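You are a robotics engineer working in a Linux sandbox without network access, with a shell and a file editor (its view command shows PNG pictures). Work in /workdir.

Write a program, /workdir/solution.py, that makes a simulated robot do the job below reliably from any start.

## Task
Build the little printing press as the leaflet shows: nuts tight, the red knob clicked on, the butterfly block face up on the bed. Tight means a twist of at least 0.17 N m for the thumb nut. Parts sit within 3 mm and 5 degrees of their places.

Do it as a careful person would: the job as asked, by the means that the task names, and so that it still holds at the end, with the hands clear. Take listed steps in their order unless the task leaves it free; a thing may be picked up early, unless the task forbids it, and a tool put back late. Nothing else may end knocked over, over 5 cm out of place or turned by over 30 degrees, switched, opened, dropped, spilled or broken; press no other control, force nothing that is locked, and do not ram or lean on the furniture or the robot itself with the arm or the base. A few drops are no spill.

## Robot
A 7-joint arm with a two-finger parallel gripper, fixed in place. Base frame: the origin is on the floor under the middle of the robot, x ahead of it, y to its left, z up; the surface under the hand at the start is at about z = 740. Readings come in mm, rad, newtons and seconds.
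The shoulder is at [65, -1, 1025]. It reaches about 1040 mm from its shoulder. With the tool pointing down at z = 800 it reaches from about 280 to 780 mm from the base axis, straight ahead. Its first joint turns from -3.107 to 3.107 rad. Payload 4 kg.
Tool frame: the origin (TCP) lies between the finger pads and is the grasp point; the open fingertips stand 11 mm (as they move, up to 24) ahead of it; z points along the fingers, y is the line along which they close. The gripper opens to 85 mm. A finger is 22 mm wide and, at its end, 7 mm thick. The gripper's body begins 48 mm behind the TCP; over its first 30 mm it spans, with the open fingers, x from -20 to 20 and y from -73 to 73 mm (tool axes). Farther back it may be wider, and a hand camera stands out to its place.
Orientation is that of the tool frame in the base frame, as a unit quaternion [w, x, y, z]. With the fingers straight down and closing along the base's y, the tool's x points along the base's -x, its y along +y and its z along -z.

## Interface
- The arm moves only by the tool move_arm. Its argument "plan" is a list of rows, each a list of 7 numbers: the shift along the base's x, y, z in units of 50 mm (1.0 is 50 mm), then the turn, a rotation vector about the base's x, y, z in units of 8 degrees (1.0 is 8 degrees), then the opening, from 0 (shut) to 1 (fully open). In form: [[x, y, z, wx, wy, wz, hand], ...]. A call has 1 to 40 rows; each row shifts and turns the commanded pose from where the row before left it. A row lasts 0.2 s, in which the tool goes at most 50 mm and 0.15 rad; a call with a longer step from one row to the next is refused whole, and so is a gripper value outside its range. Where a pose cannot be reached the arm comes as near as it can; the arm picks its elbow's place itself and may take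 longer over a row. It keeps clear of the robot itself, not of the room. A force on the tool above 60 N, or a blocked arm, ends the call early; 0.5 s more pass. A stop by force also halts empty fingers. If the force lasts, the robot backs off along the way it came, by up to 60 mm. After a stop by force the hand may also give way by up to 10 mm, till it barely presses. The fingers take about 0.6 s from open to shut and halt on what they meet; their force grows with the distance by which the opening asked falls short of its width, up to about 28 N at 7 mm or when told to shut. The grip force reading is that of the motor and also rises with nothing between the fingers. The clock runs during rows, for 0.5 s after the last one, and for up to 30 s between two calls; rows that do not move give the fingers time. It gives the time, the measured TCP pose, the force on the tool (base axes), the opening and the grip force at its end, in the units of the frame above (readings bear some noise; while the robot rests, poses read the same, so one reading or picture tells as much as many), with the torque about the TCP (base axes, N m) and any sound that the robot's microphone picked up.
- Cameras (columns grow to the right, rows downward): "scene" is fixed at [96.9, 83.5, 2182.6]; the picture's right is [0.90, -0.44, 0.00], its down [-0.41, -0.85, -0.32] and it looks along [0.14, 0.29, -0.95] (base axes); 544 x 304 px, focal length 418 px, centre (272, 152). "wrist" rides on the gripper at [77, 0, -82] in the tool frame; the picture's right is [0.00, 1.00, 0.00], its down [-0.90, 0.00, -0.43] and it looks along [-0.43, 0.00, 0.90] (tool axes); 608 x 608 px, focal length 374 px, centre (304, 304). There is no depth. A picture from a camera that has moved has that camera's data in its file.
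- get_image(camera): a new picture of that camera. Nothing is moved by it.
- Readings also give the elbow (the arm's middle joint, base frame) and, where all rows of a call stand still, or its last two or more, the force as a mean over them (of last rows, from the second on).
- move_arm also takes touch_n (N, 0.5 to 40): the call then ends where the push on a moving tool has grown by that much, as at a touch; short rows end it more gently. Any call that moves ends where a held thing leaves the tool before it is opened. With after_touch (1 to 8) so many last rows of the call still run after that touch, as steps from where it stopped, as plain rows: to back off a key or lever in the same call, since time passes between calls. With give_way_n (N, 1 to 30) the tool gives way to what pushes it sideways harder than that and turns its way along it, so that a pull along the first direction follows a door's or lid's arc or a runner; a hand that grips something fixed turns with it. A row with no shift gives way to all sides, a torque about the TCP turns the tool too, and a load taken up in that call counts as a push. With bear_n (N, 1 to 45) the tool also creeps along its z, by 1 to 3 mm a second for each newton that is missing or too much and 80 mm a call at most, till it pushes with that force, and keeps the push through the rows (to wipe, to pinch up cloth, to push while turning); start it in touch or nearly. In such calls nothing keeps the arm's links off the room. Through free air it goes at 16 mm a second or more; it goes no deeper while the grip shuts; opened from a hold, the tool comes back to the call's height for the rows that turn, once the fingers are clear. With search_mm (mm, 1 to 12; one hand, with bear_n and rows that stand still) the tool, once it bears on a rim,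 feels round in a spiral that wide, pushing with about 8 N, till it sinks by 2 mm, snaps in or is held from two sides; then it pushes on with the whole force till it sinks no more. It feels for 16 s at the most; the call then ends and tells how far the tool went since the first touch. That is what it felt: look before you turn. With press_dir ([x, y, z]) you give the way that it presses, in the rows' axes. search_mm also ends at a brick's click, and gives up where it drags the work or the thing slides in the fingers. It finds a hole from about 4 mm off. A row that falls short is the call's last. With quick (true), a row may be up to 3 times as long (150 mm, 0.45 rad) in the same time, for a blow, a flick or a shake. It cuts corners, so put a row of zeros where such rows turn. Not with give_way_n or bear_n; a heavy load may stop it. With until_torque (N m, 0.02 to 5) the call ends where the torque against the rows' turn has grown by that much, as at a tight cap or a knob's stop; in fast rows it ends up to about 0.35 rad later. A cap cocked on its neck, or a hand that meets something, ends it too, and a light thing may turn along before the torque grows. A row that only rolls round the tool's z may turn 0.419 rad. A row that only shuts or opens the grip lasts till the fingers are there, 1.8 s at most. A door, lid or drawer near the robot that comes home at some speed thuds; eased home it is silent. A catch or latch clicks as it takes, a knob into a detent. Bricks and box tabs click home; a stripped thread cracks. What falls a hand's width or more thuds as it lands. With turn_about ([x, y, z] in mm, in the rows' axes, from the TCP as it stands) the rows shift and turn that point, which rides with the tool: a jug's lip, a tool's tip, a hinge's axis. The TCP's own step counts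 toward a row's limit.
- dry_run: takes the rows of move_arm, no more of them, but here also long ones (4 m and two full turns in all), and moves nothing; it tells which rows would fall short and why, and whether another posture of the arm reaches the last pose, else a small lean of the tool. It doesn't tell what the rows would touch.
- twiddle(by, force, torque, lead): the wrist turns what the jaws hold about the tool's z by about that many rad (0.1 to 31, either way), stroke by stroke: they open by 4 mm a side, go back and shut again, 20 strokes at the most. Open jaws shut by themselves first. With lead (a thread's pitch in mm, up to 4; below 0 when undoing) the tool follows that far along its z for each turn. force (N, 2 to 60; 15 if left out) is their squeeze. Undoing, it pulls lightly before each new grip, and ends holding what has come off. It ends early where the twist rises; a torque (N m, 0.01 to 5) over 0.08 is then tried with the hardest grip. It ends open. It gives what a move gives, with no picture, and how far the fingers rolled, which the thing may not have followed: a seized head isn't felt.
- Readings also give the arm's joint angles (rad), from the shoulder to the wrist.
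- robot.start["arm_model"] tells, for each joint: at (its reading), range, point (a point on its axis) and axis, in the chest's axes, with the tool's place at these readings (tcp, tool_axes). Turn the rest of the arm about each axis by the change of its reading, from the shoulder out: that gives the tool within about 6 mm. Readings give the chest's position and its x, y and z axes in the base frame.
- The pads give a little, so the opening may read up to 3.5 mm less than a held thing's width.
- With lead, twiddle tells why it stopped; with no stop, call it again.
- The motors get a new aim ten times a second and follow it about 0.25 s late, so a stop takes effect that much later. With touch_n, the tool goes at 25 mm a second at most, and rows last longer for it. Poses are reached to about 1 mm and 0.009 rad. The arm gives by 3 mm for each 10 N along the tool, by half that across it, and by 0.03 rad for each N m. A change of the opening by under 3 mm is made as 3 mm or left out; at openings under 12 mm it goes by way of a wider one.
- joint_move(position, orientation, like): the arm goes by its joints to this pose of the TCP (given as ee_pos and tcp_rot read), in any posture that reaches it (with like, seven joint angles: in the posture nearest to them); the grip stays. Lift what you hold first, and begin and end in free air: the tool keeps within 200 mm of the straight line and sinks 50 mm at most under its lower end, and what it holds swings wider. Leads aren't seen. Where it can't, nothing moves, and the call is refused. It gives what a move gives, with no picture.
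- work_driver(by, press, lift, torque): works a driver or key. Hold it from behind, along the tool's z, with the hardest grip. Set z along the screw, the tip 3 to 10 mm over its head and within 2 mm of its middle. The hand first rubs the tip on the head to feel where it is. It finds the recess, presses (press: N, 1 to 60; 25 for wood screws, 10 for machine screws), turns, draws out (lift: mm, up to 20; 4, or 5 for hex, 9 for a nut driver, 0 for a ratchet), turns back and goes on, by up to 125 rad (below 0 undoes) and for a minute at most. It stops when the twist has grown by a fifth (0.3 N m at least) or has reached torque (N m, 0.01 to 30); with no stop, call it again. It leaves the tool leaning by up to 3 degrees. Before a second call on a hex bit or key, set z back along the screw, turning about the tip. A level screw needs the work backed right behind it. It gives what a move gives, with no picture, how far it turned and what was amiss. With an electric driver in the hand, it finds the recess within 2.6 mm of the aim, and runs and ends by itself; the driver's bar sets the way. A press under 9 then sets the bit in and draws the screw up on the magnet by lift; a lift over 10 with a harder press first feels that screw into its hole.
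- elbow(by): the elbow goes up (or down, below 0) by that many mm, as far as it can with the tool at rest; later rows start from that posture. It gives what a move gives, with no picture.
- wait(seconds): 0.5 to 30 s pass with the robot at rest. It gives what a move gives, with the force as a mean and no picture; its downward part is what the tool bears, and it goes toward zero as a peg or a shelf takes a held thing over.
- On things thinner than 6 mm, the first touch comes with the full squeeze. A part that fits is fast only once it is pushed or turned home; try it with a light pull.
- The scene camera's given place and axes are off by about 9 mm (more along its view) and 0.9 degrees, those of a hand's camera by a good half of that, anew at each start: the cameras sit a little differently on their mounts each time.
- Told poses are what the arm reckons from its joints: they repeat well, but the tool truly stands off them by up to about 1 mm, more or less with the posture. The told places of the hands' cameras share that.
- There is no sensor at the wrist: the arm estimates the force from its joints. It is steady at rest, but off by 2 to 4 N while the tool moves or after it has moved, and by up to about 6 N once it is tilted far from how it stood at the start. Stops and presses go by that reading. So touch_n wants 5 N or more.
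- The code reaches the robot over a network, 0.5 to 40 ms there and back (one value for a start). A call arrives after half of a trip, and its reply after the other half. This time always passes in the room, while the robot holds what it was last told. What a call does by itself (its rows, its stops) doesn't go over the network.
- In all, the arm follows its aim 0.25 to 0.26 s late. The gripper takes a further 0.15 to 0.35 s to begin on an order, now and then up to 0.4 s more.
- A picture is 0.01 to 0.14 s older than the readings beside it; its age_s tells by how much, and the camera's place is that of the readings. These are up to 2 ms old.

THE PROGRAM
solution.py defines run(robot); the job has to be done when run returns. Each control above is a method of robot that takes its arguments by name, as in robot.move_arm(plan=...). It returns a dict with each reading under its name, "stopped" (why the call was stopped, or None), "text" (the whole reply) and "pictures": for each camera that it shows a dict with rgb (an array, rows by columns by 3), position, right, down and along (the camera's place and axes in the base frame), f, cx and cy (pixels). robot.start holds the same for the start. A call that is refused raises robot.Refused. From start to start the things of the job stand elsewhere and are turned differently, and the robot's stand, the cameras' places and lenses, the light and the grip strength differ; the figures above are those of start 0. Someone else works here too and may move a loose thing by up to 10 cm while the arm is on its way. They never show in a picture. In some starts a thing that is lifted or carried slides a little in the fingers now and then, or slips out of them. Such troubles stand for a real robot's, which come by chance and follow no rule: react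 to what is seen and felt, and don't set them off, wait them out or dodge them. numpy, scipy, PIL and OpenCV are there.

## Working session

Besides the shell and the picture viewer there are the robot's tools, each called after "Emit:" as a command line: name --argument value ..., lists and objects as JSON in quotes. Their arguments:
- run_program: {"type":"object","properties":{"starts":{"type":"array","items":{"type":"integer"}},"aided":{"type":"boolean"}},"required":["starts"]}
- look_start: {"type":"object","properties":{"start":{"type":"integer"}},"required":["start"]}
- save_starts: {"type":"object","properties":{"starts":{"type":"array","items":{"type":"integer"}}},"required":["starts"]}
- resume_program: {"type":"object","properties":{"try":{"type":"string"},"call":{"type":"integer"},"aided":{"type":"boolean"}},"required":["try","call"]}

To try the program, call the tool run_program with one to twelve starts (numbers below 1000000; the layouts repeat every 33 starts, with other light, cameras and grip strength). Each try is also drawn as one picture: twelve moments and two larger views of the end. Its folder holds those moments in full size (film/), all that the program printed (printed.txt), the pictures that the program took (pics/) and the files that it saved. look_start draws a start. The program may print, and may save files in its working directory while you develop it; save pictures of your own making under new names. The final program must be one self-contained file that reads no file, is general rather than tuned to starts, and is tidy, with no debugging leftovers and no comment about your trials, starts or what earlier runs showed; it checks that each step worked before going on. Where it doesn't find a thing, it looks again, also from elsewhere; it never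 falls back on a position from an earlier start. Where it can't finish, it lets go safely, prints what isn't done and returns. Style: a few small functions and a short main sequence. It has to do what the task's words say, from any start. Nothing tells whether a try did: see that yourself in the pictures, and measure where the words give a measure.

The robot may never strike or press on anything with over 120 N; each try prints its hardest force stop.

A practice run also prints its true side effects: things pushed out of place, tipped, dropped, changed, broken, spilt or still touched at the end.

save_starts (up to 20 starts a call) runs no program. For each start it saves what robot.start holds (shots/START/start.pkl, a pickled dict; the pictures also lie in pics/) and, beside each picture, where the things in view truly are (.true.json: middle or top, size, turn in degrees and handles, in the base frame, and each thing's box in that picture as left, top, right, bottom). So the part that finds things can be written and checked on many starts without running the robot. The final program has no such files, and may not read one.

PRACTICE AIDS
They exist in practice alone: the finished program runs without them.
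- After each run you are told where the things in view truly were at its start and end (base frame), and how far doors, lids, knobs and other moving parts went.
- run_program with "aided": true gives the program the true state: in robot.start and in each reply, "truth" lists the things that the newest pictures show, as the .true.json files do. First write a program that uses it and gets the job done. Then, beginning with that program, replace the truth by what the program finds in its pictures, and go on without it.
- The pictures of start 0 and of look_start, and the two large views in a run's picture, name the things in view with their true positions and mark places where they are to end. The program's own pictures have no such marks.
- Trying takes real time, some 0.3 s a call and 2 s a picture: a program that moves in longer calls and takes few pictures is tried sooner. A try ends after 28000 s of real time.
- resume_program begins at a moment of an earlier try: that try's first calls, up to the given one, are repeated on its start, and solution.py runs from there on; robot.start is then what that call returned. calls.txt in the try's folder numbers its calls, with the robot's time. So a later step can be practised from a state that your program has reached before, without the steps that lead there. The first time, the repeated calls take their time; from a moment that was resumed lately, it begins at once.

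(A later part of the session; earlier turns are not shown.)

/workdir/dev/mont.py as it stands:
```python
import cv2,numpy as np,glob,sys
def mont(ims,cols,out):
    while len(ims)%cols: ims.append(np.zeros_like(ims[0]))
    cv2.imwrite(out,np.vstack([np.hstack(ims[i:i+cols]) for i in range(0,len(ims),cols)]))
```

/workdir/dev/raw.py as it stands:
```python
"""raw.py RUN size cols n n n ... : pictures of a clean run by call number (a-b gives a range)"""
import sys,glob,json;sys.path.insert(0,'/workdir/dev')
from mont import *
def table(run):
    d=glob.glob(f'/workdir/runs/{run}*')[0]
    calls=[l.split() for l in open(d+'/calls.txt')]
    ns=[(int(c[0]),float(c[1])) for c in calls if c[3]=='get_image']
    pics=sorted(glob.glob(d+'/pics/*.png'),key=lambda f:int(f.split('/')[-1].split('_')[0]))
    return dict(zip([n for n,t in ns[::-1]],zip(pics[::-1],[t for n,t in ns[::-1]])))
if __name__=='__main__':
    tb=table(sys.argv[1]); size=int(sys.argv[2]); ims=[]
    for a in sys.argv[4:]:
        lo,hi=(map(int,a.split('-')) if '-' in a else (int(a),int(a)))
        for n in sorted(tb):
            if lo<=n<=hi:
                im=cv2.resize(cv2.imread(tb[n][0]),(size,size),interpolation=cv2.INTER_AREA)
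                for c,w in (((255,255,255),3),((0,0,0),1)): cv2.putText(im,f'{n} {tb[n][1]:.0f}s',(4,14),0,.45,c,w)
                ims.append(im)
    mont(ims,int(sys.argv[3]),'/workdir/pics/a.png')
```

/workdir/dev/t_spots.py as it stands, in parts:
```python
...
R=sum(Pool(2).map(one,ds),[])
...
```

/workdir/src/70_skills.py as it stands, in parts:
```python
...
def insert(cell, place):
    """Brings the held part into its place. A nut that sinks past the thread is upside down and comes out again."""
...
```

View /workdir/runs/044_start363/film.png

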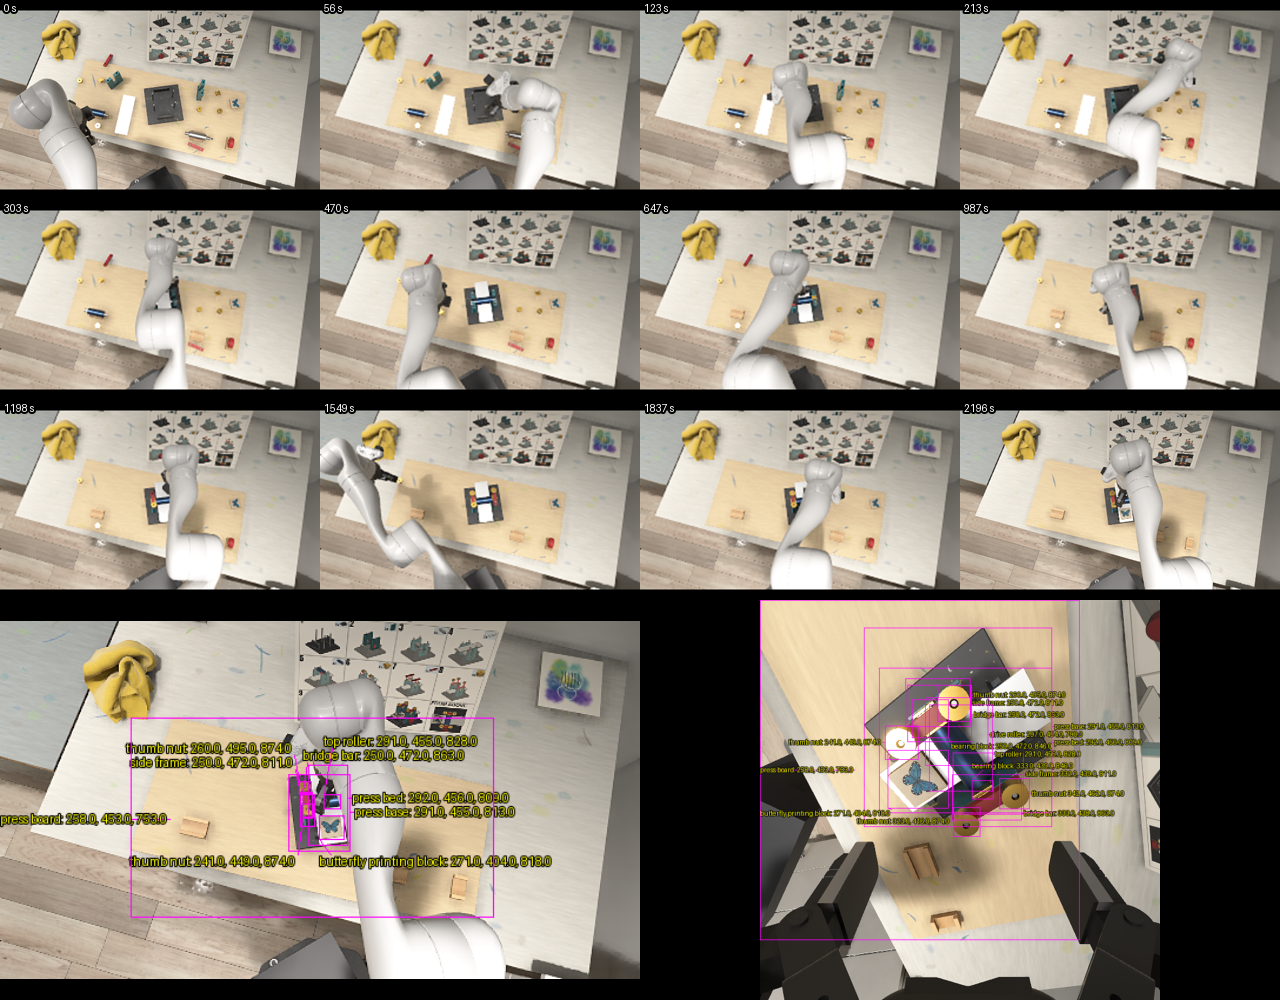

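```bash
cd /workdir && cat > dev/lastpics.py <<'E'
import sys;sys.path.insert(0,'/workdir/dev')
from raw import *
run=sys.argv[1]; ims=[]
for s in sys.argv[2:]:
    tb=table(f'{run}_start{s}'); ns=sorted(tb)[-3:]
    for n in ns:
        im=cv2.imread(tb[n][0])[40:480,84:524].copy()
        im=cv2.resize(im,(330,330),interpolation=cv2.INTER_AREA)
        for c,w in (((255,255,255),3),((0,0,0),1)): cv2.putText(im,f'{s} #{n}',(4,14),0,.5,c,w)
        ims.append(im)
mont(ims,6,'/workdir/pics/a.png')
E
python dev/lastpics.py 044 362 363 364 365 366 367 368 369 370 371
cat > dev/count.py <<'E'
import sys,glob
for d in sorted(glob.glob(f'/workdir/runs/{sys.argv[1]}_*')):
    c=[l.split() for l in open(d+'/calls.txt')]
    s=''.join({'move_arm':'m','get_image':'i','twiddle':'t'}.get(x[3],'o') for x in c)
    import re
    sv=[(m.start(),c[m.start()][1],m.group().count('i')) for m in re.finditer(r'(?:m{1,3}i){10,}',s)]
    print(d.split('/')[-1],'twiddles',s.count('t'),'picture runs',sv)
E
python dev/count.py 044
```

```text
044_start362 twiddles 30 picture runs [(3, '10.7', 21), (69, '151.7', 13), (199, '388.9', 17)]
044_start363 twiddles 28 picture runs [(5, '5.8', 20), (70, '151.2', 13), (198, '376.0', 13), (594, '1596.0', 26), (662, '1720.3', 13), (778, '2103.4', 13)]
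044_start364 twiddles 20 picture runs [(3, '11.5', 21)]
044_start365 twiddles 32 picture runs [(3, '11.9', 20)]
044_start366 twiddles 28 picture runs [(3, '10.6', 11), (384, '1015.3', 16)]
044_start367 twiddles 26 picture runs [(3, '9.4', 20)]
044_start368 twiddles 20 picture runs [(2, '4.4', 20)]
044_start369 twiddles 20 picture runs [(3, '13.2', 21), (216, '420.9', 13), (450, '1165.6', 16)]
044_start370 twiddles 20 picture runs [(3, '11.0', 20)]
044_start371 twiddles 24 picture runs [(3, '14.5', 20), (112, '227.2', 13), (321, '572.6', 13)]
```

View /workdir/pics/a.png

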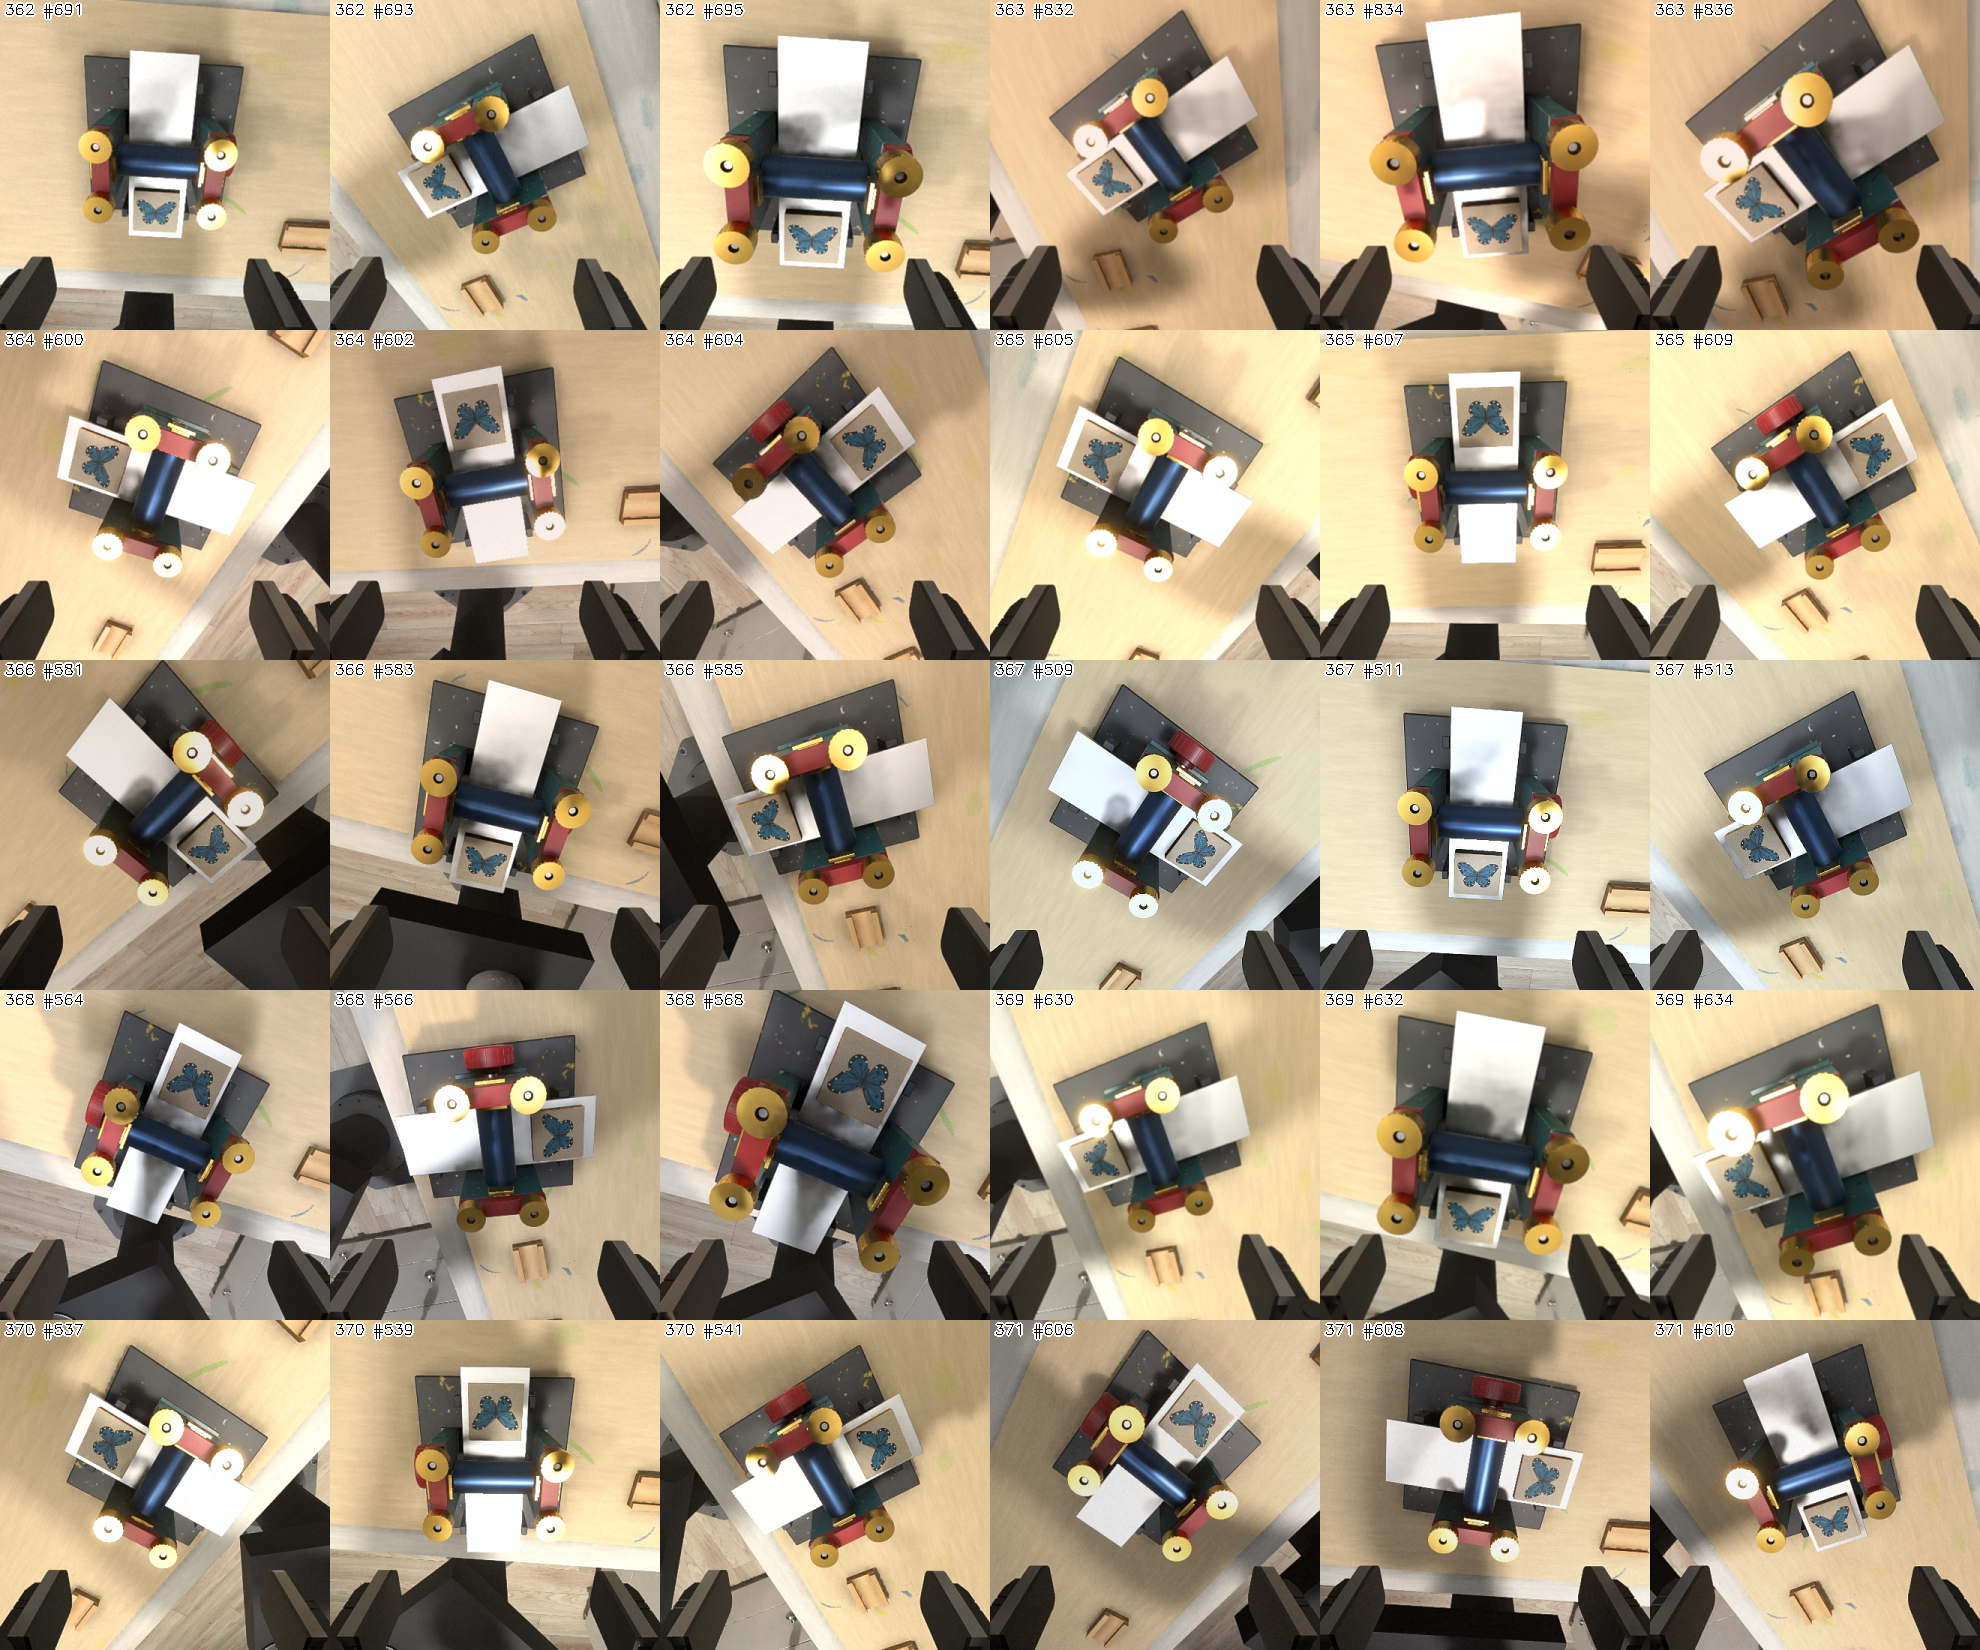

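```bash
cd /workdir && cat > dev/lp2.py <<'E'
import sys;sys.path.insert(0,'/workdir/dev')
from raw import *
ims=[]
for s in (363,369):
    tb=table(f'044_start{s}'); ns=sorted(tb)[-8:-3]
    for n in ns:
        im=cv2.resize(cv2.imread(tb[n][0])[40:480,84:524],(330,330),interpolation=cv2.INTER_AREA)
        for c,w in (((255,255,255),3),((0,0,0),1)): cv2.putText(im,f'{s} #{n}',(4,14),0,.5,c,w)
        ims.append(im)
mont(ims,5,'/workdir/pics/b.png')
ims=[]
for s,start in ((362,69),(362,199),(363,70),(363,198),(363,594),(363,662),(363,778),(366,384),(369,216),(369,450),(371,112),(371,321)):
    tb=table(f'044_start{s}'); ns=sorted(tb); i=next(k for k,n in enumerate(ns) if n>start)
    for n in ns[i-3:i+2]:
        im=cv2.resize(cv2.imread(tb[n][0]),(200,200),interpolation=cv2.INTER_AREA)
        for c,w in (((255,255,255),3),((0,0,0),1)): cv2.putText(im,f'{s} #{n}',(4,14),0,.5,c,w)
        ims.append(im)
mont(ims,10,'/workdir/pics/a.png')
E
python dev/lp2.py
```

```text
(no output)
```

View /workdir/pics/b.png

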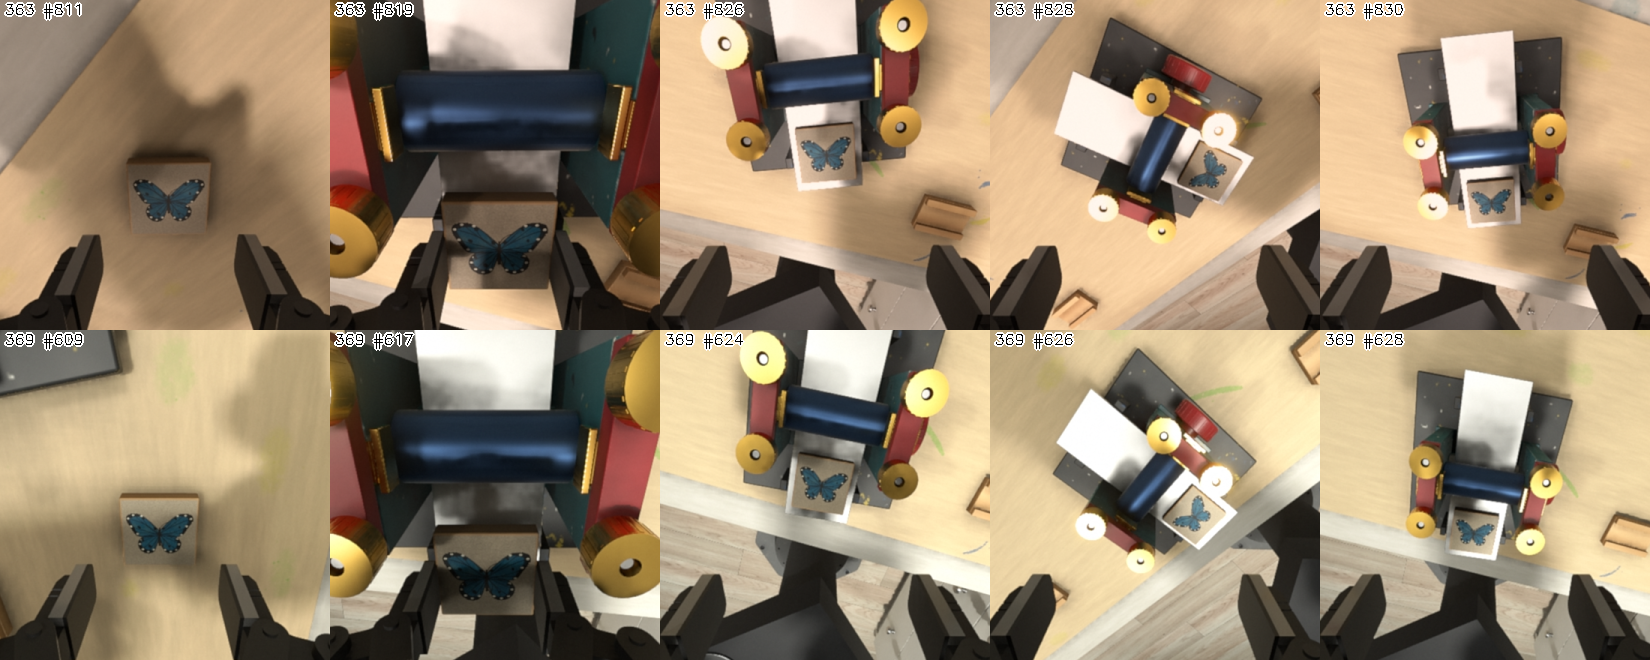

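View /workdir/pics/a.png

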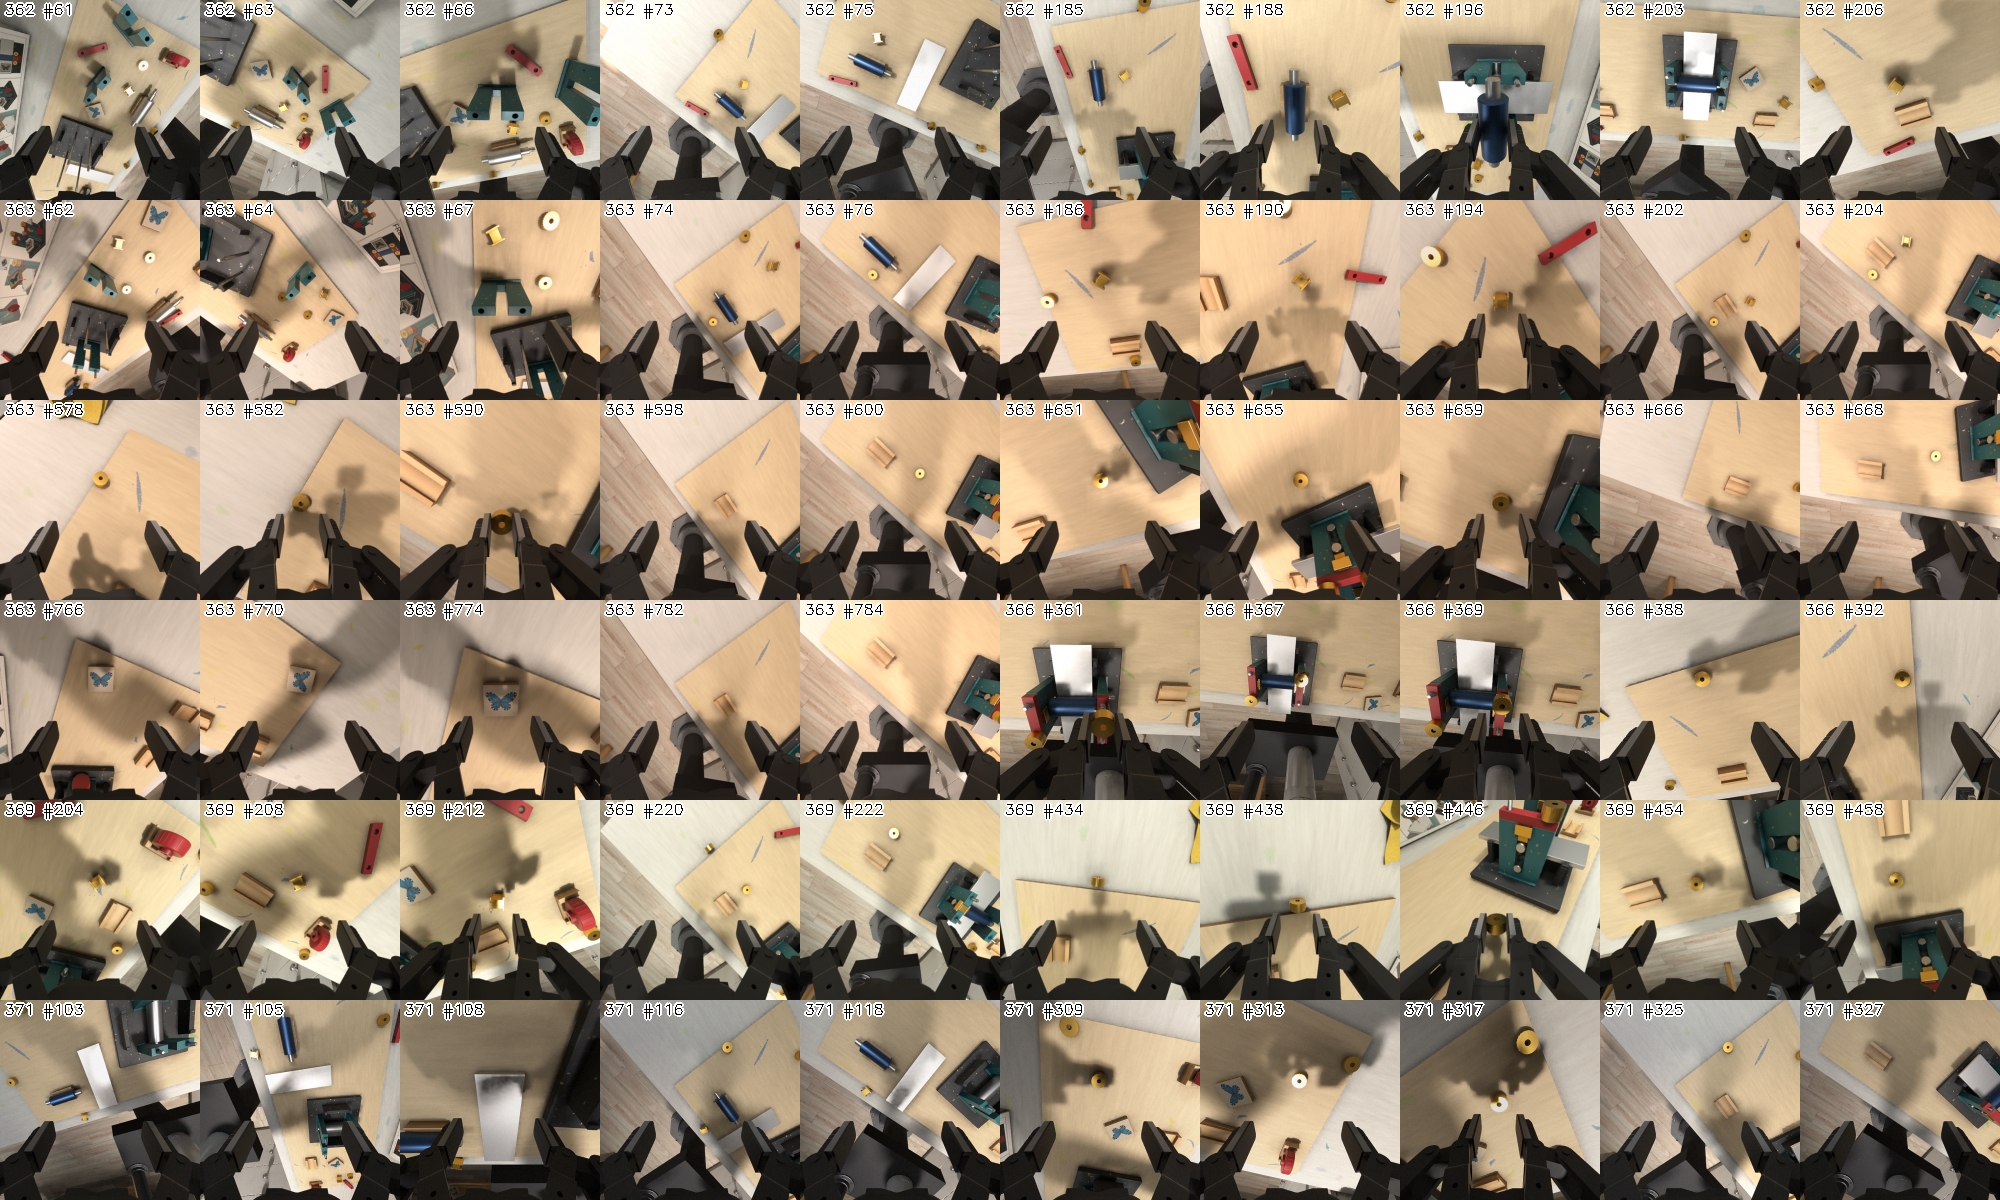

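```bash
cd /workdir && for p in 362:66 362:215 363:67 363:194 363:590 363:659 363:774 369:212 371:108 371:317; do s=${p%:*}; n=${p#*:}; echo -n "$s: "; awk -v n=$n '$1>=n && $1<=n+8 {printf "%s@%s:%s ", $1,$2,substr($4,1,3)}' runs/044_start$s/calls.txt; echo; done
cat > /tmp/ends.py <<'E'
import numpy as np,re
T={362:("460,446,-45","F429,478,811,135 B429,479,846,135 R429,477,863,135 F492,415,811,-45 B493,415,846,135 R492,415,863,-45 D465,442,790,-135 T461,447,828,-135 E461,446,809,-45 L422,408,818,-45 N474,397,874,0 N411,460,874,0 N447,495,874,0 N509,432,874,0 K506,401,790,-136"),
363:("291,455,-22","F250,472,811,158 B250,472,846,-22 R333,438,863,158 F332,439,811,-22 B333,439,846,-22 R250,472,863,-22 D297,454,790,-112 T291,455,828,68 E292,456,809,-22 L271,404,818,-22 N323,416,874,0 N260,495,874,0 N342,462,874,0 N241,449,874,0"),
364:("497,398,143","F533,371,811,143 B462,425,846,143 R461,426,863,-37 F462,425,811,-37 B533,371,846,143 R532,372,863,-37 T498,398,828,53 E497,399,809,-37 L531,442,818,142 N477,445,874,0 N446,405,874,0 N517,351,874,0 N547,391,874,0 K445,437,790,53"),
365:("487,430,137","F454,460,811,137 B454,460,846,137 R455,459,863,137 F519,399,811,-43 B518,399,846,-43 R519,399,863,-43 T486,429,828,47 E488,430,809,-43 L526,471,818,137 N472,478,874,0 N536,417,874,0 N437,442,874,0 N502,381,874,0 K439,474,790,46"),
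366:("374,85,-88","F373,130,811,-88 B376,41,846,92 R375,41,863,92 F376,41,811,92 B374,130,846,92 R372,130,863,-88 D375,79,790,-178 T375,85,828,-178 E375,86,809,-88 L320,83,818,-88 N350,40,874,0 N398,131,874,0 N348,129,874,0 N400,42,874,0"),
367:("390,376,-45","F358,407,811,-45 B359,407,846,135 R421,344,863,-45 F421,344,811,-45 B422,344,846,135 R357,407,863,-45 D395,370,790,-135 T390,376,828,-135 E390,376,809,-45 L351,337,818,-45 N376,425,874,0 N340,389,874,0 N403,326,874,0 N439,362,874,0 K437,329,790,-135"),
368:("269,395,129","F296,360,811,129 B242,430,846,-52 R241,430,863,129 F241,430,811,128 B297,360,846,-51 R297,360,863,129 D264,401,790,38 T269,395,828,-142 E269,396,809,-51 L312,429,818,129 N260,445,874,0 N221,414,874,0 N316,375,874,0 N277,344,874,0 K228,447,790,38"),
369:("291,428,-38","F257,456,811,142 B257,456,846,142 R256,456,863,-38 F327,401,811,-38 B327,402,846,142 R326,401,863,-38 D297,425,790,-128 T292,429,828,-128 E292,429,809,142 L258,386,818,-38 N272,476,874,0 N342,420,874,0 N311,381,874,0 N241,436,874,0"),
370:("325,312,139","F359,283,811,-41 B291,342,846,139 R291,341,863,139 F291,341,811,-41 B358,283,846,139 R358,283,863,-41 D319,317,790,50 T325,312,828,-131 E325,312,809,-41 L361,354,818,139 N275,322,874,0 N307,360,874,0 N375,302,874,0 N342,264,874,0 K274,355,790,50"),
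371:("471,36,-5","F427,40,811,-5 B427,40,846,175 R426,40,863,-5 F515,32,811,-5 B516,32,846,175 R515,32,863,-5 D477,36,790,-95 T471,36,828,85 E471,37,809,175 L467,-19,818,-5 N429,65,874,0 N517,57,874,0 N424,15,874,0 N513,7,874,0 K536,31,790,-95")}
two=lambda z:[(s*44.5,0,z) for s in(-1,1)]
P=dict(F=two(811.5),B=two(846),R=two(863),D=[(7,0,790)],T=[(0,0,828)],E=[(0,0,809)],L=[(0,-55,818)],K=[(65.4,0,790)],N=[(a*44.5,b*25,874.5) for a in(-1,1) for b in(-1,1)])
for s,(b,ps) in T.items():
    bx,by,yaw=map(float,b.split(','));a=np.radians(yaw);R=np.array([[np.cos(a),np.sin(a),0],[-np.sin(a),np.cos(a),0],[0,0,1]]);w=[];t=0
    for p in ps.split():
        v=np.array(p[1:].split(','),float);q=R@(v[:3]-(bx,by,0));w.append((round(min(np.linalg.norm(q-x) for x in P[p[0]]),1),p[0]))
        if p[0]!='N':t=max(t,abs((v[3]-yaw+45)%90-45))
    print(s,'worst mm',max(w),'worst deg',t)
E
python /tmp/ends.py
```

```text
362: 66@144.6:get 67@145.4:mov 68@147.6:mov 69@149.6:mov 70@151.7:mov 71@152.6:mov 72@159.3:mov 73@159.3:get 74@161.8:mov 
362: 215@413.9:mov 216@417.4:mov 217@417.4:get 218@420.0:mov 219@420.0:get 220@422.1:mov 221@422.1:get 222@424.2:mov 223@424.2:get 
363: 67@145.2:get 68@146.1:mov 69@148.2:mov 70@149.7:mov 71@151.2:mov 72@152.8:mov 73@159.7:mov 74@159.7:get 75@162.2:mov 
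363: 194@368.5:get 195@369.3:mov 196@371.5:mov 197@373.0:mov 198@374.5:mov 199@376.0:mov 200@377.9:mov 201@380.4:mov 202@380.4:get 
363: 590@1589.4:get 591@1590.2:mov 592@1591.9:mov 593@1593.4:mov 594@1594.9:mov 595@1596.0:mov 596@1596.8:mov 597@1599.5:mov 598@1599.5:get 
363: 659@1714.4:get 660@1715.2:mov 661@1717.4:mov 662@1718.9:mov 663@1720.3:mov 664@1721.6:mov 665@1724.3:mov 666@1724.3:get 667@1727.2:mov 
363: 774@2095.6:get 775@2096.4:mov 776@2098.6:mov 777@2100.6:mov 778@2102.1:mov 779@2103.4:mov 780@2105.6:mov 781@2110.9:mov 782@2110.9:get 
369: 212@413.5:get 213@414.3:mov 214@416.5:mov 215@418.1:mov 216@419.6:mov 217@420.9:mov 218@422.6:mov 219@426.7:mov 220@426.7:get 
371: 108@220.0:get 109@220.8:mov 110@223.1:mov 111@225.1:mov 112@226.6:mov 113@227.2:mov 114@228.3:mov 115@230.7:mov 116@230.7:get 
371: 317@565.0:get 318@565.8:mov 319@568.0:mov 320@569.5:mov 321@571.1:mov 322@572.6:mov 323@574.5:mov 324@578.4:mov 325@578.4:get 
362 worst mm (np.float64(1.6), 'B') worst deg 1.0
363 worst mm (np.float64(1.7), 'D') worst deg 0
364 worst mm (np.float64(1.3), 'R') worst deg 1.0
365 worst mm (np.float64(1.7), 'L') worst deg 1.0
366 worst mm (np.float64(1.6), 'B') worst deg 0
367 worst mm (np.float64(1.6), 'R') worst deg 0
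368 worst mm (np.float64(1.3), 'N') worst deg 1.0
369 worst mm (np.float64(1.7), 'B') worst deg 0
370 worst mm (np.float64(1.6), 'K') worst deg 1.0
371 worst mm (np.float64(1.1), 'D') worst deg 0
```

```bash
cd /workdir; cmp solution.py solution_044.py
```

```text
(no output)
```

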